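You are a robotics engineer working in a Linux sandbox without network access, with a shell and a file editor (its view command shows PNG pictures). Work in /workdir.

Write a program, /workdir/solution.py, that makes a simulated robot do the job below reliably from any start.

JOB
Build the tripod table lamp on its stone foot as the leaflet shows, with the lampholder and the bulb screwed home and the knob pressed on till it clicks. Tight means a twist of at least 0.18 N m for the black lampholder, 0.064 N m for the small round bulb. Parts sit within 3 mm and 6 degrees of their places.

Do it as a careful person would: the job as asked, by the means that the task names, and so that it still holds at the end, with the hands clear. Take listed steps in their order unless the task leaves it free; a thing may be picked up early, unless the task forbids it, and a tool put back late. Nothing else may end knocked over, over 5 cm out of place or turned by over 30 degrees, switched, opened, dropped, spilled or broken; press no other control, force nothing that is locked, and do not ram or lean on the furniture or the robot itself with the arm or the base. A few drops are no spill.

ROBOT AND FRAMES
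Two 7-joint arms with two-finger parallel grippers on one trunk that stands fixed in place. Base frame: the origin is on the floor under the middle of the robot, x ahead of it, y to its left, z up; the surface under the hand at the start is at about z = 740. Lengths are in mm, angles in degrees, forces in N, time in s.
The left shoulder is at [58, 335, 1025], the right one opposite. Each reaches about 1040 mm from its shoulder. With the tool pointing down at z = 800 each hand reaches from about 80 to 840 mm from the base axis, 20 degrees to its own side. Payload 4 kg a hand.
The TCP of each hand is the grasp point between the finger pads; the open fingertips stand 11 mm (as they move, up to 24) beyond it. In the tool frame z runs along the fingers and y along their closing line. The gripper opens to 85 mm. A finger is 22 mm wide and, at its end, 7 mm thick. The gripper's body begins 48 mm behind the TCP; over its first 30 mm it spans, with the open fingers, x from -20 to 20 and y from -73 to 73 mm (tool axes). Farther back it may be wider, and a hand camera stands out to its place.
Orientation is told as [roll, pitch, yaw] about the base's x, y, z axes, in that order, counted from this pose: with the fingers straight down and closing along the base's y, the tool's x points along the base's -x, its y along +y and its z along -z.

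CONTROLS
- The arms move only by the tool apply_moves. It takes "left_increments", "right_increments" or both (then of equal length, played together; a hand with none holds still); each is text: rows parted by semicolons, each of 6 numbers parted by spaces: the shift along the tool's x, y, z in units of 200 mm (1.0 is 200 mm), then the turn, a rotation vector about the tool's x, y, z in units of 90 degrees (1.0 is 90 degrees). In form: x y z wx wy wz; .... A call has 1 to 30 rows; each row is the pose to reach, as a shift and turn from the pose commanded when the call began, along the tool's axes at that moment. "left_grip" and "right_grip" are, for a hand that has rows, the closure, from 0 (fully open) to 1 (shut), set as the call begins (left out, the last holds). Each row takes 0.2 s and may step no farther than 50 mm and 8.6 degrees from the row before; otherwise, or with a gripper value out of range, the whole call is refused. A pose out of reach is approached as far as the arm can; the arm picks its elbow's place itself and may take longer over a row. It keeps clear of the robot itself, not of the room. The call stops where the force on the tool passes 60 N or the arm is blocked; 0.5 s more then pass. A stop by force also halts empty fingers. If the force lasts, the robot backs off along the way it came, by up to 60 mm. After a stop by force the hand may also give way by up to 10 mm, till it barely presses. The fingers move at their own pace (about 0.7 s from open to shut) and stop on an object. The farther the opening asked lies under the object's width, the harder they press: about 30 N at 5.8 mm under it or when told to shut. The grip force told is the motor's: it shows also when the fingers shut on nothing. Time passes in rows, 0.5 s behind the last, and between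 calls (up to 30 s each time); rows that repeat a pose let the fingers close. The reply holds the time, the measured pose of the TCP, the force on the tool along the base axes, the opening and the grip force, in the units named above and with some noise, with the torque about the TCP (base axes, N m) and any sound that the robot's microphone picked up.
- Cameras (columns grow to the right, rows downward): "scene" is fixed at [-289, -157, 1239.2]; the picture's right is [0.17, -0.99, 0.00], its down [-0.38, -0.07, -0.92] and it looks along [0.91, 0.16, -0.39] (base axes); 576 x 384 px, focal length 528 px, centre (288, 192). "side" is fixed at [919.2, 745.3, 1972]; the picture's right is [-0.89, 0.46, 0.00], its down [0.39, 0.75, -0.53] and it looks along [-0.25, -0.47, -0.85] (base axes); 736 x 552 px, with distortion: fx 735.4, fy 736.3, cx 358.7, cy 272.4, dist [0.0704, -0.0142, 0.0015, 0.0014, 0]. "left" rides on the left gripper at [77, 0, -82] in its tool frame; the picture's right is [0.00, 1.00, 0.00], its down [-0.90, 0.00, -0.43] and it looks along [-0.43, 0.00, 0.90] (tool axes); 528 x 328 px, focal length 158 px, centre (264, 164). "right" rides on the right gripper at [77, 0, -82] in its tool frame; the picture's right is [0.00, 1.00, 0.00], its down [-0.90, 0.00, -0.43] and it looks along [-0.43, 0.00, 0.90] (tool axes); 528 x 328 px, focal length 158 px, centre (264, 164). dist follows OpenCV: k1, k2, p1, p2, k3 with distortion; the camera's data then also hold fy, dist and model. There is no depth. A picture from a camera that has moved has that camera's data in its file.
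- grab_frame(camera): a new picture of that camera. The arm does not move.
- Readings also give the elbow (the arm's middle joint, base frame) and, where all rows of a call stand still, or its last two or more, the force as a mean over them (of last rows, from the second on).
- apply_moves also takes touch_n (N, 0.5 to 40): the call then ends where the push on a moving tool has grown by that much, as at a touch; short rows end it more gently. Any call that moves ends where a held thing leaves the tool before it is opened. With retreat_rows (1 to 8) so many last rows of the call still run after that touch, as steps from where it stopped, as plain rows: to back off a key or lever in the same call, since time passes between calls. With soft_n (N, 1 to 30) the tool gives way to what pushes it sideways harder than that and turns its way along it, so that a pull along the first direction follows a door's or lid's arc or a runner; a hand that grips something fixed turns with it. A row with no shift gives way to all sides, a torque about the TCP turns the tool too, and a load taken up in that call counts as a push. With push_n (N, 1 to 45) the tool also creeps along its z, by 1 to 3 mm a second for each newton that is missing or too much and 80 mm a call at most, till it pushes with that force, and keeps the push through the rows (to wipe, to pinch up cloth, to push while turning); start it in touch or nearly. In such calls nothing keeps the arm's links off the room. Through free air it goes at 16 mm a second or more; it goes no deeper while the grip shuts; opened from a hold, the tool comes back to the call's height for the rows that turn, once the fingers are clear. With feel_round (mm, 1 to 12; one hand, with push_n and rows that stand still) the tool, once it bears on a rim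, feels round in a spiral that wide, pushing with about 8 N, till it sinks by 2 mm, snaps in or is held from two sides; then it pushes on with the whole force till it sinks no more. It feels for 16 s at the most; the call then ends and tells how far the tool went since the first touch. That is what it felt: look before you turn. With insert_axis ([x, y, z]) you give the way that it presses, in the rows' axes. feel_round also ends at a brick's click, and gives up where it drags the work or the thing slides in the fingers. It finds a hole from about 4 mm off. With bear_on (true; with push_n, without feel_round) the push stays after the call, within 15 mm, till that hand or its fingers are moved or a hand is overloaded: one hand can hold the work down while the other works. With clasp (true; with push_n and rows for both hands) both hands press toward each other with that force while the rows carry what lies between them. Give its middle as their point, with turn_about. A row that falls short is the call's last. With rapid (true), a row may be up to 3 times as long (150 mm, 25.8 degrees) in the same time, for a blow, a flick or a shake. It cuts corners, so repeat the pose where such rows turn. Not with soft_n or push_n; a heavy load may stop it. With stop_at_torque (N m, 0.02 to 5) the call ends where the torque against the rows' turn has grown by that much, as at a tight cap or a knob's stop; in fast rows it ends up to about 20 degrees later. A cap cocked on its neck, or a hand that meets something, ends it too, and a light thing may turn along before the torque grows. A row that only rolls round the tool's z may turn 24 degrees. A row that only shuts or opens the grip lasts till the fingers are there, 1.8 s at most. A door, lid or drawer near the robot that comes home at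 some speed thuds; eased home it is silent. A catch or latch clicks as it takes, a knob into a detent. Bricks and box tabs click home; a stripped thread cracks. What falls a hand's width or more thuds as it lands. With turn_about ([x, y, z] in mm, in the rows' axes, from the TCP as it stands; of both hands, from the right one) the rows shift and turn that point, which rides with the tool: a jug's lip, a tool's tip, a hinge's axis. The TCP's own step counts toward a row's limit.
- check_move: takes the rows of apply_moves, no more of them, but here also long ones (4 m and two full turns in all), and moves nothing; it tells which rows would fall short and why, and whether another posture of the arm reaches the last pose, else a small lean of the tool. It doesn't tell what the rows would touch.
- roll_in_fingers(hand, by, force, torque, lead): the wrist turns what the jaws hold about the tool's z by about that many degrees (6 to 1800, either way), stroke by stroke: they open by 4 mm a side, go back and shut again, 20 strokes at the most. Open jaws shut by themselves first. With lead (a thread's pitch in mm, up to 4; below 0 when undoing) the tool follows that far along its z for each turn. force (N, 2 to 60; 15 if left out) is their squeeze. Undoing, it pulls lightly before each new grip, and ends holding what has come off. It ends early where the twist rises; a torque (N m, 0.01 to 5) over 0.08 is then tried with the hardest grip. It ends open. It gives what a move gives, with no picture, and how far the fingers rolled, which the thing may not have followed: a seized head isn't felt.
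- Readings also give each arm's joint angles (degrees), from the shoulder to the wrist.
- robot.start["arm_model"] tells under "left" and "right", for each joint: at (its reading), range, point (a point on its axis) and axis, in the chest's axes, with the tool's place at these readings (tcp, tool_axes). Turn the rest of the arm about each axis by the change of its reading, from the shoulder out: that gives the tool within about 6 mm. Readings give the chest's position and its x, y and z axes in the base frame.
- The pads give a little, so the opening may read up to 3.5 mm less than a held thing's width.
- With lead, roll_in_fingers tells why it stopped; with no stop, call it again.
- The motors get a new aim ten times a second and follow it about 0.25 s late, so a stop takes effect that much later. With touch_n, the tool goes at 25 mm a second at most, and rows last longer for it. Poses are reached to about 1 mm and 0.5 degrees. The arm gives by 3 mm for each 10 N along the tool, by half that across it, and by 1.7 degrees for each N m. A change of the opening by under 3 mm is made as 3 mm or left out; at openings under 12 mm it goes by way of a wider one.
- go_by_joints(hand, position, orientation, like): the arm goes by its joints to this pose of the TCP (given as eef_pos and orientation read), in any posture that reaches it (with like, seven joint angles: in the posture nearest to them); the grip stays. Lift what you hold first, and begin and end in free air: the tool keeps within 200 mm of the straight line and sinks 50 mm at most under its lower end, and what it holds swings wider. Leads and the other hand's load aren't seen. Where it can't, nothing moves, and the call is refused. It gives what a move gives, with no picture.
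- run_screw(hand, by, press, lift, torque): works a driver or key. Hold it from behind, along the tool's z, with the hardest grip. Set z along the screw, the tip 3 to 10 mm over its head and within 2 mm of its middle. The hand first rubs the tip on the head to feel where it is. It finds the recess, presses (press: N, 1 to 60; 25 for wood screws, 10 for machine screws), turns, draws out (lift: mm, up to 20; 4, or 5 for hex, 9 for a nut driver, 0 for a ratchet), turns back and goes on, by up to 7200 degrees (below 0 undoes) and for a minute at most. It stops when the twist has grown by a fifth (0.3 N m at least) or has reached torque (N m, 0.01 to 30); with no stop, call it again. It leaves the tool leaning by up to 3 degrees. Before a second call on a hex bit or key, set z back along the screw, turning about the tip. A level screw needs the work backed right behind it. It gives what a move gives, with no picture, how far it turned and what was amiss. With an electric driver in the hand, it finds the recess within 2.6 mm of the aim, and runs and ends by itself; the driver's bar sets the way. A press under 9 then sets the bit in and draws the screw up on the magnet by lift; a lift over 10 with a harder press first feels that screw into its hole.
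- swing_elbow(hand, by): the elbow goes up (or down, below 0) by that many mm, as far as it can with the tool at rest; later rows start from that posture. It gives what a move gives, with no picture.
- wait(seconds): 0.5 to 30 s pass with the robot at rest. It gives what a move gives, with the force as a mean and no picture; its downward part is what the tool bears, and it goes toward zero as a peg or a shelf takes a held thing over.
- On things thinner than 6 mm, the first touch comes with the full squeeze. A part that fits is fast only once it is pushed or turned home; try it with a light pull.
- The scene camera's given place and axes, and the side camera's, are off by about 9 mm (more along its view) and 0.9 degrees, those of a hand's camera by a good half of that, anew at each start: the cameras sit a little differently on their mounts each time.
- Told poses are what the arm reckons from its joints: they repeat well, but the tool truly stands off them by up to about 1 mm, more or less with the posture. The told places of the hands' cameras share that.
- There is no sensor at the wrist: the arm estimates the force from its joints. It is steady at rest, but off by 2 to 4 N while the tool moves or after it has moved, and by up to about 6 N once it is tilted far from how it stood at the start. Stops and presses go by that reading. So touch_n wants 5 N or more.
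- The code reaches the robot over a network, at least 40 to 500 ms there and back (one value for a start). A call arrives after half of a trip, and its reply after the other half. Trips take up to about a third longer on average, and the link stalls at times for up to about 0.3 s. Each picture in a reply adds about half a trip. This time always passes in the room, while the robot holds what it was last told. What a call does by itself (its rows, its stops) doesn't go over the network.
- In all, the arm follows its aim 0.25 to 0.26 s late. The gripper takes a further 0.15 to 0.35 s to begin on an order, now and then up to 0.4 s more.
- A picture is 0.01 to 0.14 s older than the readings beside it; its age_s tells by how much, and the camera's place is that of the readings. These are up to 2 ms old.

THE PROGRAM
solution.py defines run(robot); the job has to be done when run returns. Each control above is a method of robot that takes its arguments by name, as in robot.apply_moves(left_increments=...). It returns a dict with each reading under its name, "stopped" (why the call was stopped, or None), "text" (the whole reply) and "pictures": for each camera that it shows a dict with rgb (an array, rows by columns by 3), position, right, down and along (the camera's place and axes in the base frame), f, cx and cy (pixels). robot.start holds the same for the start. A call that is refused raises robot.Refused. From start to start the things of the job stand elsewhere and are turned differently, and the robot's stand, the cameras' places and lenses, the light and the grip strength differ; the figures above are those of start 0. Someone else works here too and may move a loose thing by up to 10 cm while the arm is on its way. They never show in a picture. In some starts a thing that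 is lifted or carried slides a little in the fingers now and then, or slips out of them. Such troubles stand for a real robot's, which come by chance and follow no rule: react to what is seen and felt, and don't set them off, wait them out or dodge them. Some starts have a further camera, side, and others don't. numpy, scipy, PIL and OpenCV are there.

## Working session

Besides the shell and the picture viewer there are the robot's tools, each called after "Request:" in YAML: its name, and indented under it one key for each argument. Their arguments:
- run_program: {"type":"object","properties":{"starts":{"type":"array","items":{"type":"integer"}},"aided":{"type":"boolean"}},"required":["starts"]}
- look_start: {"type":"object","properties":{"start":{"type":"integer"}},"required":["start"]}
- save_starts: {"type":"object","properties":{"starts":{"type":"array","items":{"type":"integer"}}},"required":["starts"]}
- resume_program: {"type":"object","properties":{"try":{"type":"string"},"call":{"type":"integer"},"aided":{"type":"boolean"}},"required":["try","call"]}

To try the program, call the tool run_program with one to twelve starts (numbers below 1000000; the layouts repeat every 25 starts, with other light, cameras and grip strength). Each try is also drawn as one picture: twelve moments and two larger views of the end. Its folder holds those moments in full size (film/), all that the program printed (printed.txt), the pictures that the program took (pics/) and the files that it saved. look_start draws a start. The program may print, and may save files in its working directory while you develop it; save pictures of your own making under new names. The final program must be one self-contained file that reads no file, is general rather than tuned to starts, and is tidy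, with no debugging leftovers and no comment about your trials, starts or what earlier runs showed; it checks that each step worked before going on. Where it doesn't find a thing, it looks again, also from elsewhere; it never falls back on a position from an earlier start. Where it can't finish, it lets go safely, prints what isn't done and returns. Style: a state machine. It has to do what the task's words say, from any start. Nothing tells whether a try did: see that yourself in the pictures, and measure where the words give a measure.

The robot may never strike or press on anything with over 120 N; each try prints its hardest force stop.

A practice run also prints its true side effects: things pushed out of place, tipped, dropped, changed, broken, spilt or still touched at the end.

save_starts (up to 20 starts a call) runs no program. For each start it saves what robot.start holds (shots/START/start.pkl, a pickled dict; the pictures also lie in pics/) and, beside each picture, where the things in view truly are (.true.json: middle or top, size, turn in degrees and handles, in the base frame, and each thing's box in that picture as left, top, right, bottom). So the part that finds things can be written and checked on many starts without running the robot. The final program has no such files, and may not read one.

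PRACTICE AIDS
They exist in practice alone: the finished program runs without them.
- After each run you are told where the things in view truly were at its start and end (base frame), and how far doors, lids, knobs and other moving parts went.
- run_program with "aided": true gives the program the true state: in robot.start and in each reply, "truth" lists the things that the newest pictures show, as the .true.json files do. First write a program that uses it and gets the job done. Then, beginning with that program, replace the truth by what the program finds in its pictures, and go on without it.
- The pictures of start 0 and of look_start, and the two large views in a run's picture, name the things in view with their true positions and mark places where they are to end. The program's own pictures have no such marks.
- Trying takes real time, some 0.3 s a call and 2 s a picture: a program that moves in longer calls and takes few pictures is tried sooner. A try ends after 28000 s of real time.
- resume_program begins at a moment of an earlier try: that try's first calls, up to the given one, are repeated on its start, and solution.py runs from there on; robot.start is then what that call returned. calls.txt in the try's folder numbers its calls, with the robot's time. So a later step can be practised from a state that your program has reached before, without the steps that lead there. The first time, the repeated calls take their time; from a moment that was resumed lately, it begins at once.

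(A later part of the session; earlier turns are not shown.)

```bash
cd /workdir; ls; wc -l src/*.py *.py; cat src/a_base.py src/b_shapes.py
```

```text
build.py
col.py
dev.py
e1.py
e2.py
e3.py
e4.py
f1.py
f2.py
f3.py
fit0.py
g1.py
g2.py
g3.py
g4.py
g5.py
g6.py
g7.py
g8.py
hooks.py
lib0.py
mock.py
mont.py
pics
runs
shots
show.py
solution.py
src
start0
tmp
truth.py
x1.py
x2.py
   108 src/a_base.py
   291 src/b_shapes.py
   279 src/c_vision.py
   133 src/d_arm.py
    99 src/e_scene.py
   115 src/f_hands.py
    75 src/g_bench.py
    12 build.py
    32 col.py
    63 dev.py
    17 e1.py
    25 e2.py
    31 e3.py
    24 e4.py
    27 f1.py
    15 f2.py
    17 f3.py
    69 fit0.py
    28 g1.py
    19 g2.py
    20 g3.py
    13 g4.py
     5 g5.py
    12 g6.py
    12 g7.py
    22 g8.py
    44 hooks.py
    75 lib0.py
    24 mock.py
    16 mont.py
     6 show.py
  1233 solution.py
     8 truth.py
    65 x1.py
    21 x2.py
  3055 total
"""Builds the tripod table lamp with two arms and their hand cameras.

Lengths are in mm, angles in degrees, forces in N; places are in the base frame.
A tool pose is (position, azimuth, tilt) with a level closing line: the azimuth is
that of the camera's side of the hand, and a tilt above 0 leans the fingers that way.
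"""
import copy
import itertools

import cv2
import numpy as np
from scipy.spatial import ConvexHull
from scipy.spatial.transform import Rotation

UP = np.array([0.0, 0.0, 1.0])
EYE = np.eye(3)
TABLE_Z = 740.0


class Trouble(Exception):
    """A step could not be done as planned."""


def wrap(angle):
    return (angle + 180.0) % 360.0 - 180.0


def heading(angle):
    a = np.radians(angle)
    return np.array([np.cos(a), np.sin(a), 0.0])


def bearing(vector):
    return float(np.degrees(np.arctan2(vector[1], vector[0])))


def norm(vector):
    return float(np.linalg.norm(vector))


def unit(vector):
    return vector / (np.linalg.norm(vector, axis=-1, keepdims=True) + 1e-12)


def turn(rotvec):
    return cv2.Rodrigues(np.radians(np.asarray(rotvec, float)))[0]


def turn_of(matrix):
    return Rotation.from_matrix(matrix).as_rotvec(degrees=True)


def tool_axes(azimuth, tilt):
    c, s = np.cos(np.radians(tilt)), np.sin(np.radians(tilt))
    x, z = heading(azimuth) * c + UP * s, heading(azimuth) * s - UP * c
    return np.column_stack([x, np.cross(z, x), z])


class Frame:
    """A rigid placement: origin p and axes R."""

    def __init__(self, p=(0, 0, 0), R=EYE):
        self.p, self.R = np.array(p, float), np.array(R, float)

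    def out(self, points):
        return np.asarray(points, float) @ self.R.T + self.p

    def into(self, points):
        return (np.asarray(points, float) - self.p) @ self.R

    def __mul__(self, other):
        return Frame(self.out(other.p), self.R @ other.R)

    def inverse(self):
        return Frame(-self.p @ self.R, self.R.T)

    def shifted(self, shift):
        return Frame(self.p + shift, self.R)

    @property
    def yaw(self):
        return bearing(self.R[:, 0])

    @property
    def lean(self):
        return float(np.degrees(np.arccos(np.clip(self.R[2, 2], -1, 1))))


def standing(x, y, z, yaw=0.0):
    return Frame((x, y, z), turn((0, 0, yaw)))


class Pose(Frame):
    """A tool pose with a level closing line."""

    def __init__(self, p, azimuth, tilt):
        super().__init__(p, tool_axes(azimuth, tilt))
        self.azimuth, self.tilt = float(azimuth), float(tilt)

    def shifted(self, shift):
        return Pose(self.p + shift, self.azimuth, self.tilt)

    def at_height(self, z):
        return Pose((self.p[0], self.p[1], z), self.azimuth, self.tilt)

    def toward(self, other, share):
        return Pose(self.p + (other.p - self.p) * share, self.azimuth + (other.azimuth - self.azimuth) * share,
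                    self.tilt + (other.tilt - self.tilt) * share)


# ---------------------------------------------------------------- shapes

ANY = np.zeros(3)
BRIGHT = unit(np.array([1.0, 1.0, 1.0]))
DARK = -BRIGHT
YELLOW = unit(np.array([0.6, 0.2, -0.8]))


def circle(radius, z, count, centre=(0.0, 0.0)):
    a = (np.arange(count) + 0.5) * 2 * np.pi / count
    return np.column_stack([centre[0] + radius * np.cos(a), centre[1] + radius * np.sin(a), np.full(count, float(z))])


def grid(xs, ys, zs):
    return np.array(list(itertools.product(xs, ys, zs)), float)


def between(a, b, count, margin=0.12):
    a, b = np.asarray(a, float), np.asarray(b, float)
    return a + (b - a) * np.linspace(margin, 1 - margin, count)[:, None]


class Solid:
    """A convex body, for hiding and clearance tests."""

    def __init__(self, corners):
        hull = ConvexHull(corners)
        self.corners = hull.points[hull.vertices]
        self.triangles = hull.points[hull.simplices]
        self.planes = np.unique(np.round(hull.equations, 4), axis=0)

    def distance(self, points):
        return (points @ self.planes[:, :3].T + self.planes[:, 3]).max(axis=-1)

    def hides(self, points, eye, margin):
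        start = points @ self.planes[:, :3].T + self.planes[:, 3] - margin
        rate = (eye - points) @ self.planes[:, :3].T
        cross = -start / np.where(np.abs(rate) < 1e-9, 1e-9, rate)
        return np.where(rate < 0, cross, 0).max(axis=1).clip(0) < np.where(rate >= 0, cross, 1).min(axis=1).clip(None, 1)

    def skin(self, spacing):
        points = []
        for a, b, c in self.triangles:
            n = int(np.ceil(max(norm(b - a), norm(c - a), norm(c - b)) / spacing))
            i, j = np.mgrid[:n + 1, :n + 1].reshape(2, -1) / n
            points.append((a + i[:, None] * (b - a) + j[:, None] * (c - a))[i + j < 1.001])
        points = np.vstack([self.corners] + points)
        return points[np.unique(np.round(points / (spacing * 0.7)), axis=0, return_index=True)[1]]


def drum(radius, low, high, centre=(0.0, 0.0)):
    return Solid(np.vstack([circle(radius, low, 16, centre), circle(radius, high, 16, centre)]))


def slab(outline, half_width):
    """An (x, z) outline drawn out to both sides in y."""
    return Solid([(x, y, z) for x, z in outline for y in (-half_width, half_width)])


class Shape:
    """What a thing looks like: its edges, patches of colour and solids, about the middle of its underside.

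    An edge is a function of the eye's place that gives points, their tangents, the way out of the
    thing, and the step in colour from outside to inside where that is known.
    """

    def __init__(self, radius, height):
        self.radius, self.height = radius, height
        self.edges, self.patches, self.solids = [], [], []
        self.cloud = np.zeros((0, 3))

    def solid(self, solid, spacing=5.0):
        self.solids.append(solid)
        self.cloud = np.vstack([self.cloud, solid.skin(spacing)])
        return self

    def patch(self, colour, points, weight=1.0):
        """Points that have this colour, or with a weight below 0 that have not."""
        self.patches.append((colour, np.asarray(points, float), weight))
        return self

    def rim(self, radius, z, step=ANY, faces=1, hole=False, centre=(0.0, 0.0), weight=1.0):
        points = circle(radius, z, int(np.clip(radius * 1.6, 12, 56)), centre)
        radial = unit(points - (*centre, z))

        def edge(eye):
            seen = np.full(len(points), (eye[2] - z) * faces > 0)
            if not hole:
                toward = np.sum(unit(eye - points) * radial, axis=1)
                seen = seen & ((toward < 0.04) | (toward > 0.25)) if faces > 0 else toward > 0.04
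            return points[seen], np.cross(UP, radial[seen]), radial[seen], step
        self.edges.append((edge, weight))
        return self

    def wall(self, radius, low, high, step=ANY, centre=(0.0, 0.0), weight=1.0):
        heights = between([0, 0, low], [0, 0, high], int(np.clip((high - low) / 4, 3, 14)))

        def edge(eye):
            to_eye = eye[:2] - centre
            steep = norm(to_eye) < max(1.5 * radius, 0.15 * abs(eye[2] - high))
            half = np.degrees(np.arccos(min(1.0, radius / (norm(to_eye) + 1e-9))))
            out = np.repeat([heading(bearing(to_eye) + s * half) for s in (-1, 1)], len(heights), axis=0)
            points = np.tile(heights, (2, 1)) + out * radius + (*centre, 0)
            seen = np.full(len(out), not steep)
            return points[seen], np.tile(UP, (seen.sum(), 1)), out[seen], step
        self.edges.append((edge, weight))
        return self

    def ball(self, radius, z, step=ANY, squash=1.0, within=(-1e3, 1e3), weight=1.0):
        scale = np.array([1, 1, squash])

        def edge(eye):
            to_eye = (eye - UP * z) / scale
            along, share = unit(to_eye), min(0.9, radius / norm(to_eye))
            a = unit(np.cross(along, (0.6, 0.8, 0.001)))
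            out = circle(1, 0, 32) @ np.array([a, np.cross(along, a), along])
            points = (out * np.sqrt(1 - share ** 2) + along * share) * radius * scale + UP * z
            seen = (points[:, 2] > within[0]) & (points[:, 2] < within[1])
            return points[seen], unit(np.cross(along, out) * scale)[seen], out[seen], step
        self.edges.append((edge, weight))
        return self

    def line(self, a, b, faces, step=ANY, count=None, outline=False, weight=1.0):
        """A straight edge between two faces, given by their normals; with outline, only as part of the outline."""
        a, b, faces = np.array(a, float), np.array(b, float), np.array(faces, float)
        points = between(a, b, count or int(np.clip(norm(b - a) / 5, 2, 12)), max(0.1, min(0.3, 3 / norm(b - a))))

        def edge(eye):
            facing = unit(eye - points.mean(axis=0)) @ faces.T
            seen = facing.max() > 0.05 and not (outline and facing.min() > 0.0)
            n = len(points) * bool(seen)
            return points[:n], np.tile(unit(b - a), (n, 1)), np.tile(unit(faces.sum(axis=0)), (n, 1)), step
        self.edges.append((edge, weight))
        return self

    def oblong(self, frame, half_x, half_y, step=ANY, count=None, weight=1.0):
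        corners = frame.out([(half_x, half_y, 0), (-half_x, half_y, 0), (-half_x, -half_y, 0), (half_x, -half_y, 0)])
        for a, b in zip(corners, np.roll(corners, -1, axis=0)):
            out = unit((a + b) / 2 - frame.p)
            self.line(a, b, [out + 0.01 * UP, 0.02 * out + 0.1 * UP], step, count, weight=weight)
        return self

    def outline(self, eye):
        found = [(*edge(eye), weight) for edge, weight in self.edges]
        found = [(p, t, o, np.tile(s, (len(p), 1)), np.full(len(p), w)) for p, t, o, s, w in found]
        return [np.concatenate(column) for column in zip(*found)]


FOOT_TOP, ROD_TOP, ROD_RADIUS = 22.0, 170.0, 4.0
SOCKET_OUT, SOCKET_DEPTH, SOCKET_ANGLES = 51.0, 14.0, (60.0, 180.0, 300.0)
SHAFT_OUT, SHAFT_TOP = 46.0, 34.0
BOARD_TOP, RACK_TOP = 18.0, 22.0
LEG_HALF = 5.0
LEG_OUTLINE = np.array([(6, 0), (6, 18), (-35, 99), (-35, 114), (-47, 114), (-47, 98), (-6, 17), (-6, 0)], float)
RING_RADIUS = 31.0
RACK_SLOTS = [Frame((20.8, y, 7.8), turn((0, -2.87, 0))) for y in (-42, 0, 42)]


def foot_shape():
    s = Shape(70, ROD_TOP).rim(69.5, FOOT_TOP - 2, weight=0.25).rim(69.8, 1.8, faces=-1, weight=0.25).wall(3.66, 30, 150, YELLOW)
    for angle in SOCKET_ANGLES:
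        s.oblong(standing(*heading(angle)[:2] * SOCKET_OUT, FOOT_TOP, angle), 6.1, 5.1, DARK, 3, 2.0)
    s.patch("stone", np.vstack([circle(63, FOOT_TOP, 16), circle(32, FOOT_TOP, 8)]))
    s.patch("stone", circle(82, 8, 16), -1)
    return s.solid(drum(70, 0, FOOT_TOP), 8).solid(drum(ROD_RADIUS, FOOT_TOP, ROD_TOP), 4)


def leg_shape():
    s = Shape(6, 114)
    corners = np.insert(LEG_OUTLINE, 1, 0, axis=1)
    sides = np.roll(corners, -1, axis=0) - corners
    normals = unit(np.cross((0, 1, 0), sides))
    for k in range(1, 6):
        a, side, normal = corners[k], sides[k], normals[k]
        for y in (np.array([0, -1.0, 0]), np.array([0, 1.0, 0])):
            s.line(a + y * LEG_HALF, a + side + y * LEG_HALF, [normal, y], outline=k != 3)
        if k in (3, 4):
            s.line(a - (0, LEG_HALF, 0), a + (0, LEG_HALF, 0), [normal, normals[k - 1]], count=4, weight=0.5)
    s.patch("oak", between((0, 0, 18), (-41, 0, 98), 8))
    for piece in ((0, 1, 6, 7), (1, 2, 5, 6), (2, 3, 4, 5)):
        s.solid(slab(LEG_OUTLINE[list(piece)], LEG_HALF), 4)
    return s


def tray_shape(half_x, half_y, top):
    s = Shape(np.hypot(half_x, half_y), top).oblong(standing(0, 0, top), half_x, half_y)
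    for weight, out in ((1, -8), (-1, 12)):
        x, y = half_x + out, half_y + out
        s.patch("wood", np.vstack([grid(np.linspace(-x, x, 5), (-y, y), [top]), grid((-x, x), (-y / 2, 0, y / 2), [top])]), weight)
    return s.solid(Solid(grid((-half_x, half_x), (-half_y, half_y), (0, top))), 8)


def round_shape(radius, height, colour, step=ANY):
    s = Shape(radius, height).rim(radius, height, step).rim(radius, 0.5, faces=-1).wall(radius, 0, height)
    s.patch(colour, circle(radius + 7, height / 2, 12), -0.7)
    return s.solid(drum(radius, 0, height), 4 if radius < 25 else 6)


def shade_shape():
    s = Shape(75, 95).rim(74.6, 94.2, weight=0.4).rim(RING_RADIUS, 93, BRIGHT, hole=True).rim(19.8, 93, DARK, hole=True)
    s.patch("white", circle(25.5, 93, 12), 0.5).patch("navy", circle(71, 85, 20)).patch("navy", circle(105, 45, 20), -0.5)
    s.patch("white", circle(48, 93, 12), -0.3)
    return s.solid(drum(75, 0, 95), 8)


def leaflet_shape():
    """The leaflet stands on its lower edge, along y, and leans back toward -x."""
    def face(along, up):
        return np.array([(-u * 0.5, a, u * 0.866) for a in along for u in up])
    s = Shape(230, 265)
    s.patch("white", np.vstack([face(np.linspace(-200, 200, 11), [9]), face((-200, 200), (50, 100, 150, 200, 250))]))
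    s.patch("white", np.vstack([grid([14], np.linspace(-200, 200, 11), [0]), face((-226, 226), (15, 50, 100))]), -1)
    s.line((0, -210, 0), (0, 210, 0), [(1, 0, 0.5), (1, 0, -0.5)], BRIGHT)
    for y in (-1, 1):
        s.line((0, 210 * y, 0), (-152, 210 * y, 264), [(0.87, 0, 0.5), (-0.87, y, -0.5)], BRIGHT)
    return s.solid(slab([(0, 0), (-153, 265), (-193, 0)], 210), 12)


def make_shapes():
    shapes = {"foot": foot_shape(), "leg": leg_shape(), "shade": shade_shape(), "leaflet": leaflet_shape(),
              "board": tray_shape(90, 62.5, BOARD_TOP), "rack": tray_shape(42.5, 62.5, RACK_TOP)}
    shapes["collar"] = round_shape(20.3, 15.7, "brass").rim(4.45, 15.6, DARK, hole=True).patch("brass", circle(13, 16, 12))
    shapes["collar"].patch("brass", circle(0.5, 16, 2), -0.2)
    shapes["cup"] = round_shape(30.9, 12.1, "brass").rim(4.7, 2.4, -YELLOW, hole=True).patch("brass", circle(26, 11, 16))
    shapes["cup"].patch("brass", circle(13, 3, 6), 0.3)
    shapes["tube"] = Shape(28, 92).rim(28, 91.7, BRIGHT).rim(25, 91.7, DARK, hole=True).wall(28, 5, 92).rim(28, 0, faces=-1)
    shapes["tube"].patch("white", circle(26.3, 92, 20)).patch("white", circle(16, 92, 8), -0.4)
    shapes["tube"].patch("opal", circle(12, 50, 8), 0.5).patch("opal", circle(70, 45, 12), -0.5).solid(drum(28, 0, 92), 6)
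    shapes["knob"] = round_shape(10.9, 14.2, "black", DARK).patch("black", circle(5, 16, 6))
    shapes["holder"] = round_shape(12.7, 34, "black").patch("black", np.vstack([circle(10, 34, 8), circle(4, 15, 4)]))
    shapes["sleeve"] = round_shape(7.2, 15.7, "brass").rim(4.5, 16, DARK, hole=True).patch("brass", circle(6, 15, 8))
    shapes["cover"] = round_shape(16.5, 32, "cream", BRIGHT).rim(13.7, 32, DARK, hole=True).patch("cream", circle(15, 32, 12))
    shapes["bead"] = Shape(13, 16).ball(12.9, 8.4, ANY, 0.75, (0, 16)).rim(4.5, 16, DARK, hole=True)
    shapes["bead"].patch("walnut", circle(9, 14, 10)).patch("walnut", circle(19, 8, 12), -0.7).solid(drum(13, 0, 16), 4)
    shapes["bulb"] = Shape(20, 67).ball(20, 47, BRIGHT, 1.0, (36, 70)).patch("white", circle(11, 50, 10))
    shapes["bulb"].patch("white", circle(31, 47, 12), -0.7).solid(drum(7, 0, 28), 4)
    shapes["bulb"].solid(Solid(np.vstack([circle(r, z, 14) for r, z in ((8, 22), (18, 38), (20, 47), (17, 58), (7, 66))])), 4)
    return shapes


SHAPES = make_shapes()


# ---------------------------------------------------------------- the hand

PAD_HALF, PAD_LENGTH, PAD_THICK = 11.0, 37.5, 7.0
CAMERA_MOUNT = Frame((77, 0, -81.5), np.array([[0, 1, 0], [-0.9026, 0, -0.4305], [-0.4305, 0, 0.9026]]).T)
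HAND_BODY = [Solid(grid((-20, 20), (-40, 40), (-80, -50))), drum(42, -140, -78), drum(52, -360, -140),
             Solid(grid((48, 108), (-25, 25), (-122, -70))), Solid(grid((-60, 95), (-48, 48), (-200, -120)))]
HANDS = {}


def finger_tip(opening):
    """How far the fingertips stand beyond the TCP."""
    return 10.8 + 0.94 * (np.sqrt(57.1 ** 2 - (opening / 2 - 4.9) ** 2) - 43.0)


def finger_solids(opening):
    key = int(round(opening))
    if key not in HANDS:
        y, tip, shut = key / 2, finger_tip(key), 1 - key / 85
        pieces = [(PAD_HALF, [(y, tip), (y + PAD_THICK, tip), (y + PAD_THICK, tip - 40), (y, tip - 40)]),
                  (8.5, [(y + 6, tip - 4), (y + 13, tip - 9), (y + 16, tip - 40), (y + 6, tip - 40)]),
                  (14.0, [(y + 1.5, tip - 38), (y + 15, tip - 36), (y + 32, tip - 46), (y + 32, tip - 58), (y + 1.5, tip - 52)]),
                  (19.5, [(y + 1.5, tip - 52), (y + 30, tip - 52), (70 - 7 * shut, -88 + 26 * shut), (40, -95), (7, -78)])]
        HANDS[key] = [Solid([(x, side * a, b) for a, b in outline for x in (-half, half)])
                      for half, outline in pieces for side in (-1, 1)]
    return HANDS[key]


def pads_shape(opening):
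    """The edges of the finger pads that stand out against the table."""
    s, tip = Shape(0, 0), finger_tip(opening)
    for side in (-1, 1):
        inner = side * opening / 2
        s.line((PAD_HALF, inner, tip), (-PAD_HALF, inner, tip), [(0, -side, 0), (0, 0, 1)], DARK, 6)
        s.line((-PAD_HALF, inner, tip), (-PAD_HALF, inner, tip - PAD_LENGTH), [(0, -side, 0), (-1, 0, 0)], DARK, 8)
    return s


def hand_solids(opening):
    return finger_solids(opening) + HAND_BODY


def hand_skin(opening):
    key = ("skin", int(round(opening / 5)) * 5)
    if key not in HANDS:
        HANDS[key] = np.vstack([s.skin(8) for s in finger_solids(key[1])] + [s.skin(18) for s in HAND_BODY])
    return HANDS[key]
```

```bash
cd /workdir; cat src/c_vision.py src/d_arm.py
```

```text
# ---------------------------------------------------------------- seeing

def band(values, low, high, soft):
    return np.clip(np.minimum(values - low, high - values) / soft + 0.5, 0, 1)


# Each colour is a range of lightness, redness and yellowness: logarithms, counted from the table's wood.
COLOURS = {
    "table": ((-0.55, 0.4), (-0.04, 0.04), (-0.08, 0.12)),
    "stone": ((-0.5, 0.3), (-0.14, -0.02), (-0.27, -0.09)),
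    "wood": ((-0.85, -0.24), (0.005, 0.11), (-0.07, 0.11)),
    "oak": ((-0.9, 0.25), (0.04, 0.2), (0.09, 0.42)),
    "brass": ((-1.2, 1.0), (-0.1, 0.3), (0.24, 2.0)),
    "navy": ((-3.0, -0.35), (-0.4, 0.0), (-2.0, -0.21)),
    "white": ((-0.08, 1.0), (-0.13, 0.02), (-0.3, -0.07)),
    "opal": ((-1.0, 1.0), (-0.13, 0.0), (-0.28, -0.07)),
    "black": ((-4.0, -0.7), (-0.2, 0.06), (-0.4, -0.05)),
    "cream": ((-0.22, 0.6), (-0.08, 0.04), (-0.13, 0.1)),
    "walnut": ((-1.3, -0.1), (0.11, 0.5), (0.03, 0.33)),
}


class Thing:
    """A thing of the job and where it was last seen."""

    def __init__(self, name, frame, shape=None):
        self.name, self.frame = name, frame
        self.shape = shape or SHAPES[name.split()[0]]

    @property
    def cloud(self):
        return self.frame.out(self.shape.cloud)


class Mount:
    """How a hand's camera truly sits on its tool, and how far its focal length is off."""

    def __init__(self):
        self.offset = np.zeros(7)
        self.known = False

    @property
    def frame(self):
        return CAMERA_MOUNT * Frame(self.offset[:3], turn(self.offset[3:6]))


class View:
    """A picture of a hand's camera, with the tool's pose at that time."""

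    def __init__(self, picture, mount, tool, opening):
        self.mount, self.tool, self.opening = mount, tool, opening
        self.focal, self.centre = picture["f"], np.array([picture["cx"], picture["cy"]]) - 0.5
        self.image = cv2.GaussianBlur(np.asarray(picture["rgb"], np.float32), (0, 0), 0.6)
        self.size = np.array(self.image.shape[1::-1])
        self.maps = {}
        self.tones = self.relative_tones()

    def relative_tones(self):
        logs = np.log(self.image + 4)
        tones = np.dstack([logs.mean(axis=2), logs[..., 0] - logs[..., 1], logs[..., :2].mean(axis=2) - logs[..., 2]])
        upper = tones[:self.size[1] * 3 // 5].reshape(-1, 3)
        lit = upper[upper[:, 0] > np.percentile(upper[:, 0], 35)]
        wooden = lit[lit[:, 2] > np.percentile(lit[:, 2], 90) - 0.12]
        return tones - np.median(wooden, axis=0) + (0.05, 0, 0)

    @property
    def camera(self):
        return self.tool * self.mount.frame

    def project(self, points):
        """Pixels and depths of points in the base frame."""
        local = self.camera.into(points)
        depth = local[..., 2]
        return local[..., :2] / np.maximum(depth, 3)[..., None] * (self.focal + self.mount.offset[6]) + self.centre, depth

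    def inside(self, pixels, depth, border=3):
        return np.all((pixels > border) & (pixels < self.size - 1 - border), axis=-1) & (depth > 25)

    def colour(self, name):
        if name not in self.maps:
            bands = [band(self.tones[..., i], *COLOURS[name][i], soft) for i, soft in enumerate((0.2, 0.04, 0.06))]
            self.maps[name] = np.prod(bands, axis=0)
            if name == "brass":
                self.maps[name] = np.maximum(self.maps[name], band(self.tones[..., 0], 0.42, 2, 0.1) * (self.tones[..., 2] > -0.12))
        return self.maps[name]

    def clear(self):
        """Where the picture is not covered by the hand."""
        if "clear" not in self.maps:
            mask = np.ones(self.image.shape[:2], np.uint8)
            for solid in finger_solids(self.opening) + HAND_BODY[:1]:
                pixels = self.project(self.tool.out(solid.corners))[0].clip(-3000, 3000)
                cv2.fillConvexPoly(mask, cv2.convexHull(pixels.astype(np.int32)), 0)
            self.maps["clear"] = cv2.erode(mask, np.ones((3, 3), np.uint8), iterations=2 if self.mount.known else 7)
        return self.maps["clear"]

    def sample(self, name, points):
        """The share of a colour at these points, and whether they are in view."""
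        pixels, depth = self.project(points)
        u, v = np.moveaxis(np.round(pixels.clip(0, self.size - 1)).astype(int), -1, 0)
        return self.colour(name)[v, u], self.inside(pixels, depth) & (self.clear()[v, u] > 0)

    def hidden(self, points, others):
        eye = self.camera.p
        hidden = np.zeros(len(points), bool)
        for solid in finger_solids(self.opening) + HAND_BODY[:1]:
            hidden |= solid.hides(self.tool.into(points), self.tool.into(eye), 1.5 if self.mount.known else 5)
        for other in others:
            local, local_eye = other.frame.into(points), other.frame.into(eye)
            for solid in other.shape.solids:
                hidden |= solid.hides(local, local_eye, 1.0) & (solid.distance(local) > 1.2)
        return hidden

    def edges(self, thing, reach, others=()):
        """Looks for a thing's edges near where they should be.

        Gives the model's points, their normals in the picture, how far along these the edges lie, their strength and weight.
        """
        frame = thing.frame
        points, tangents, outward, steps, weights = thing.shape.outline(frame.into(self.camera.p))
        points, tangents, outward = frame.out(points), tangents @ frame.R.T, outward @ frame.R.T
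        pixels, depth = self.project(points)
        along = self.project(points + tangents * 0.5)[0] - pixels
        keep = self.inside(pixels, depth) & (np.linalg.norm(along, axis=1) > 0.1 * self.focal / np.maximum(depth, 1))
        if thing.name != "pads":
            keep &= ~self.hidden(points, [other for other in others if other is not thing])
        if not keep.any():
            return np.zeros((0, 3)), np.zeros((0, 2)), np.zeros(0), np.zeros(0), np.zeros(0)
        points, pixels, along, outward, steps = points[keep], pixels[keep], unit(along[keep]), outward[keep], steps[keep]
        normals = along[:, ::-1] * (1, -1)
        normals *= np.where(np.sum((self.project(points + outward * 0.5)[0] - pixels) * normals, axis=1) < 0, -1, 1)[:, None]
        offsets = np.arange(-reach - 1, reach + 1.01, 0.25)
        profile = 0
        for slide in (-0.7, 0, 0.7):
            at = (pixels[:, None] + normals[:, None] * offsets[:, None] + along[:, None] * slide).astype(np.float32)
            profile = profile + cv2.remap(self.image, at[..., 0], at[..., 1], cv2.INTER_CUBIC, borderMode=cv2.BORDER_REPLICATE) / 3
        change, offsets = profile[:, :-4] - profile[:, 4:], offsets[2:-2]
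        size = np.linalg.norm(change, axis=2)
        agree = np.einsum("nkc,nc->nk", change, steps) / (size + 1e-6)
        size = size * np.where(steps.any(axis=1)[:, None], np.clip(0.3 + 2 * agree, 0.15, 1), 1)
        peaks = (size[:, 1:-1] >= size[:, 2:]) & (size[:, 1:-1] > size[:, :-2])
        merit = peaks * size[:, 1:-1] ** 0.7 * np.exp(-0.5 * (offsets[1:-1] / reach) ** 2)
        rows, best = np.arange(len(points)), merit.argmax(axis=1) + 1
        before, peak, after = size[rows, best - 1], size[rows, best], size[rows, best + 1]
        shift = offsets[best] + 0.125 * (before - after) / np.minimum(before - 2 * peak + after, -1e-6)
        found = merit.max(axis=1) > 0
        return points, normals, np.where(found, shift, 0), np.where(found, peak, 0), weights[keep]

    def pulls(self, points, normals):
        """How far each edge moves along its normal in the picture for a shift of its point, and for the focal length."""
        camera = self.camera
        local = camera.into(points)
        across = np.sum(local[:, :2] * normals, axis=1) / local[:, 2]
        return (np.column_stack([normals, -across]) * (self.focal / local[:, 2:])) @ camera.R.T, across


ON_TABLE = (30, 30, 0, 0, 0, 0)
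ON_TABLE_TURNING = (30, 30, 0, 0, 0, 30)
MOUNT_SPREAD = np.array([3.5, 3.5, 7, 0.5, 0.5, 0.5, 0.8])
EDGE_NOISE = 0.45


def fit(views, freedom, reaches, others=(), axes=EYE, mounts=(), pivot=None):
    """Moves things until their edges lie on those in the pictures.

    freedom maps each thing to the spread of its shift along, and turn about, the given axes.
    The mounts that are named are adjusted too, and then the finger pads count as well.
    """
    things, mounts = list(freedom), list(mounts)
    spread = np.concatenate([np.array(freedom[t], float) for t in things] + [MOUNT_SPREAD for _ in mounts]
                            + [np.full(3, 0.35 if mounts else 0.0) for _ in views])
    state = np.zeros(len(spread))
    first_mount, first_view = 6 * len(things), 6 * len(things) + 7 * len(mounts)
    for k, mount in enumerate(mounts):
        state[first_mount + 7 * k:first_mount + 7 * k + 7] = mount.offset
    centres = [t.frame.p.copy() if pivot is None else t.frame.out(pivot) for t in things]
    free = spread > 0
    for reach in reaches:
        blocks, misses, weights = [], [], []
        for v, view in enumerate(views):
            pads = [Thing("pads", view.tool, pads_shape(view.opening))] if view.mount in mounts and view.opening > 40 else []
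            for k, thing in enumerate(things + pads):
                points, normals, shift, strength, trust = view.edges(thing, reach, others)
                pull, across = view.pulls(points, normals)
                block = np.zeros((len(points), len(spread)))
                if k < len(things):
                    block[:, 6 * k:6 * k + 6] = np.hstack([pull @ axes, np.radians(np.cross(points - centres[k], pull)) @ axes])
                    block[:, first_view + 3 * v:first_view + 3 * v + 3] = -pull
                    shift = shift + pull @ state[first_view + 3 * v:first_view + 3 * v + 3]
                if view.mount in mounts:
                    camera, m = view.camera, first_mount + 7 * mounts.index(view.mount)
                    swing = np.radians(np.cross(points - camera.p, pull))
                    block[:, m:m + 7] = np.column_stack([-pull @ camera.R, -swing @ camera.R, across])
                blocks.append(block)
                misses.append(shift)
                weights.append(trust * np.clip((strength - 2) / 14, 0, 1) / EDGE_NOISE ** 2)
        if not blocks:
            return
        block, miss, weight = np.vstack(blocks)[:, free], np.concatenate(misses), np.concatenate(weights)
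        move, prior = np.zeros(free.sum()), 1 / spread[free] ** 2
        for _ in range(6):
            robust = weight / (1 + ((miss - block @ move) / max(0.35, reach / 4)) ** 2)
            move = np.linalg.solve(block.T @ (block * robust[:, None]) + np.diag(prior), block.T @ (robust * miss) - prior * state[free])
        step = np.zeros(len(spread))
        step[free] = move
        state += step
        for k, thing in enumerate(things):
            shift, spin = axes @ step[6 * k:6 * k + 3], turn(axes @ step[6 * k + 3:6 * k + 6])
            thing.frame = Frame(centres[k] + shift + spin @ (thing.frame.p - centres[k]), spin @ thing.frame.R)
            centres[k] = centres[k] + shift
        for k, mount in enumerate(mounts):
            mount.offset = state[first_mount + 7 * k:first_mount + 7 * k + 7].copy()


def seat_camera(views):
    """A first fit of one camera's mount: to the fingers, which alone stay the same in all its pictures."""
    view = copy.copy(views[0])
    view.image = np.percentile([v.image for v in views], 60, axis=0).astype(np.float32)
    tries = []
    for along in (0, -9, 9):
        view.mount.offset = np.r_[0, 0, along, np.zeros(4)]
        fit([view], {}, (12, 8, 5, 3, 2), mounts=[view.mount])
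        tries.append((support([view], Thing("pads", view.tool, pads_shape(view.opening)))[0], view.mount.offset))
    view.mount.offset = max(tries, key=lambda entry: entry[0])[1]
    view.mount.known = True


def support(views, thing, others=(), slack=1.0):
    """The share of a thing's edges that the pictures show where they should be, and how many were in view."""
    hits = []
    for view in views:
        _, _, shift, strength, _ = view.edges(thing, slack + 0.5, others)
        hits.append((np.abs(shift) < slack) * np.clip((strength - 4) / 5, 0, 1))
    hits = np.concatenate(hits)
    return (float(hits.mean()) if len(hits) else 0.0), len(hits)


def likeness(views, shape, places, axes=EYE, patches=None):
    """How well the colours in the pictures agree with the shape standing at each of these places."""
    score, scale = np.zeros(len(places)), 0.0
    for colour, points, weight in patches or shape.patches:
        at = places[:, None] + points @ axes.T
        total, count = np.zeros(len(places)), np.zeros(len(places))
        for view in views:
            share, seen = view.sample(colour, at)
            trust = seen * np.minimum(1.0, 400 / np.linalg.norm(places - view.camera.p, axis=1))[:, None] ** 3
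            total += (share * trust).sum(axis=1)
            count += trust.sum(axis=1)
        score += weight * total / (count + 0.12 * len(points))
        scale += max(weight, 0)
    return score / scale


def scan(views, name, places, yaws=(0.0,), count=4, lean=EYE):
    """The likeliest placements of a shape among these places, by colour: (likeness, frame) with the best first."""
    shape = SHAPES[name]
    found = []
    for yaw in yaws:
        axes = turn((0, 0, yaw)) @ lean
        colour, points, _ = next(patch for patch in shape.patches if patch[2] > 0)
        rough = likeness(views, shape, places, axes, [(colour, points[::max(1, len(points) // 4)], 1.0)])
        likely = places[np.argsort(-rough)[:4000]]
        scores = likeness(views, shape, likely, axes)
        found += [(scores[i], Frame(likely[i], axes)) for i in np.argsort(-scores)[:300]]
    best = []
    for score, frame in sorted(found, key=lambda entry: -entry[0]):
        if all(norm(frame.p - other.p) > 0.6 * max(shape.radius, 15) for _, other in best):
            best.append((float(score), frame))
            if len(best) == count:
                break
    return best


def area(centre, half, spacing, z):
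    steps = np.arange(-(half // spacing), half // spacing + 1) * spacing
    x, y = np.meshgrid(centre[0] + steps, centre[1] + steps)
    return np.column_stack([x.ravel(), y.ravel(), np.full(x.size, float(z))])


# ---------------------------------------------------------------- arms

WRIST_BACK = 310.0
UPPER_ARM, FOREARM = 420.8, 314.4
WRIST_REACH = (255.0, 730.0)
FULL_OPENING = 85.0


def rows_text(rows):
    return ";".join(" ".join("%.5f" % v for v in row) for row in rows)


class Arm:
    """One arm: keeps its commanded pose and turns tool poses into rows."""

    def __init__(self, robot, side):
        self.robot, self.side, self.reply = robot, side, robot.start
        model = robot.start["arm_model"][side]
        chest = Frame(robot.start["chest position"], np.array(robot.start["chest axes"]).T)
        self.shoulder = chest.out(model["point"][1])
        self.outward = np.sign(self.shoulder[1])
        self.roll_sign = -np.sign(np.dot(model["axis"][6], model["tool_axes"][2]))
        self.aim = self.measured(self.bearing_to(self.tool) + self.roll_sign * self.read("joint angles")[6])

    def read(self, key):
        return self.reply[self.side + "_" + key]

    @property
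    def tool(self):
        R = Rotation.from_euler("xyz", self.read("orientation"), degrees=True).as_matrix()
        return Frame(self.read("eef_pos"), R @ np.diag([-1.0, 1.0, -1.0]))

    @property
    def opening(self):
        return float(self.read("opening"))

    @property
    def force(self):
        return np.array(self.read("wrist_force"), float)

    def measured(self, near_azimuth):
        tool = self.tool
        azimuth = near_azimuth + wrap(bearing(tool.R[:, 1]) + 90 - near_azimuth)
        return Pose(tool.p, azimuth, np.degrees(np.arctan2(tool.R[2, 0], -tool.R[2, 2])))

    def wrist(self, pose):
        return pose.p - pose.R[:, 2] * WRIST_BACK - self.shoulder

    def bearing_to(self, pose):
        return bearing(self.wrist(pose))

    def twist(self, pose):
        """How far the hand is rolled from the middle of its range at this pose."""
        return wrap(pose.azimuth - self.bearing_to(pose))

    def unwound(self, pose):
        """The same pose, its azimuth counted the way round that the wrist can roll."""
        return Pose(pose.p, self.bearing_to(pose) + self.twist(pose), pose.tilt)

    def ease(self, pose):
        """How far inside its reach and its joints' ranges the arm is at this pose, in about mm."""
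        wrist = self.wrist(pose)
        span = norm(wrist)
        corner = np.arccos(np.clip((span ** 2 + FOREARM ** 2 - UPPER_ARM ** 2) / (2 * span * FOREARM), -1, 1))
        slope = np.arcsin(wrist[2] / span) - corner
        forearm = heading(bearing(wrist)) * np.cos(slope) + UP * np.sin(slope)
        x, y, z = pose.R.T
        hinge = np.cross(z, forearm)
        bend = np.degrees(np.arccos(np.clip(forearm @ z, -1, 1)))
        bend_down = np.degrees(np.arctan2(hinge @ heading(bearing(wrist) - 90), forearm @ z))
        roll = np.degrees(np.arctan2(hinge @ x, hinge @ y))
        return min(WRIST_REACH[1] - span, span - WRIST_REACH[0], 3 * (114 - bend), 3 * (bend_down - 5),
                   2 * (158 - max(abs(roll), abs(self.twist(pose)))), norm(wrist[:2]) - 130, 3 * (115 - abs(bearing(wrist))),
                   wrist[1] * self.outward + 620)

    def polar(self, pose):
        """A pose told by its wrist's bearing and distance, the TCP's height, the twist and the tilt."""
        return np.array([self.bearing_to(pose), norm(self.wrist(pose)[:2]), pose.p[2], pose.azimuth - self.bearing_to(pose), pose.tilt])

    def from_polar(self, polar):
        """The pose told that way, drawn in as far as needed to be in reach."""
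        way, distance, z, twist, tilt = polar
        back = tool_axes(way + twist, tilt)[:, 2] * WRIST_BACK
        rise = z - back[2] - self.shoulder[2]
        limits = np.sqrt(np.maximum((np.array(WRIST_REACH) + (3, -3)) ** 2 - rise ** 2, 0))
        return Pose(self.shoulder + heading(way) * np.clip(distance, *limits) + back, way + twist, tilt).at_height(z)

    def poses_along(self, waypoints, step, turn_step):
        poses, last = [], self.aim
        for pose in waypoints:
            swing = np.hypot(pose.azimuth - last.azimuth, pose.tilt - last.tilt)
            count = int(max(1, np.ceil(norm(pose.p - last.p) / step), np.ceil(swing / turn_step)))
            poses += [last.toward(pose, (i + 1) / count) for i in range(count)]
            last = pose
        return poses

    def rows_to(self, poses):
        rows, last = [], np.zeros(3)
        for pose in poses:
            short = turn_of(self.aim.R.T @ pose.R)
            last = min((short, short - 360 * unit(short)), key=lambda way: norm(way - last))
            rows.append(np.r_[self.aim.into(pose.p) / 200, last / 90])
        return rows_text(rows)

    def can_follow(self, waypoints):
        poses = self.poses_along(waypoints, 2000, 80)
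        reply = self.robot.check_move(**{self.side + "_increments": self.rows_to(poses)})
        return "would fall short" not in reply["text"]

    def play(self, poses, opening=None, **options):
        """One call of apply_moves; returns why it stopped, or None."""
        options[self.side + "_increments"] = self.rows_to(poses)
        if opening is not None:
            options[self.side + "_grip"] = float(np.clip(1 - opening / FULL_OPENING, 0, 1))
        self.reply = self.robot.apply_moves(**options)
        self.aim = self.measured(poses[-1].azimuth) if self.reply["stopped"] else poses[-1]
        return self.reply["stopped"]

    def follow(self, waypoints, step=45.0, turn_step=8.2, opening=None, **options):
        """Goes through the waypoints; returns why it stopped, or None."""
        poses = self.poses_along(waypoints, step, turn_step)
        for i in range(0, len(poses), 30):
            stopped = self.play(poses[i:i + 30], opening, **options)
            if stopped:
                return stopped
            if not options and norm(self.aim.p - self.tool.p) > 8:
                return "fell short"
        return None

    def set_opening(self, opening):
        self.play([self.aim], opening)
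```

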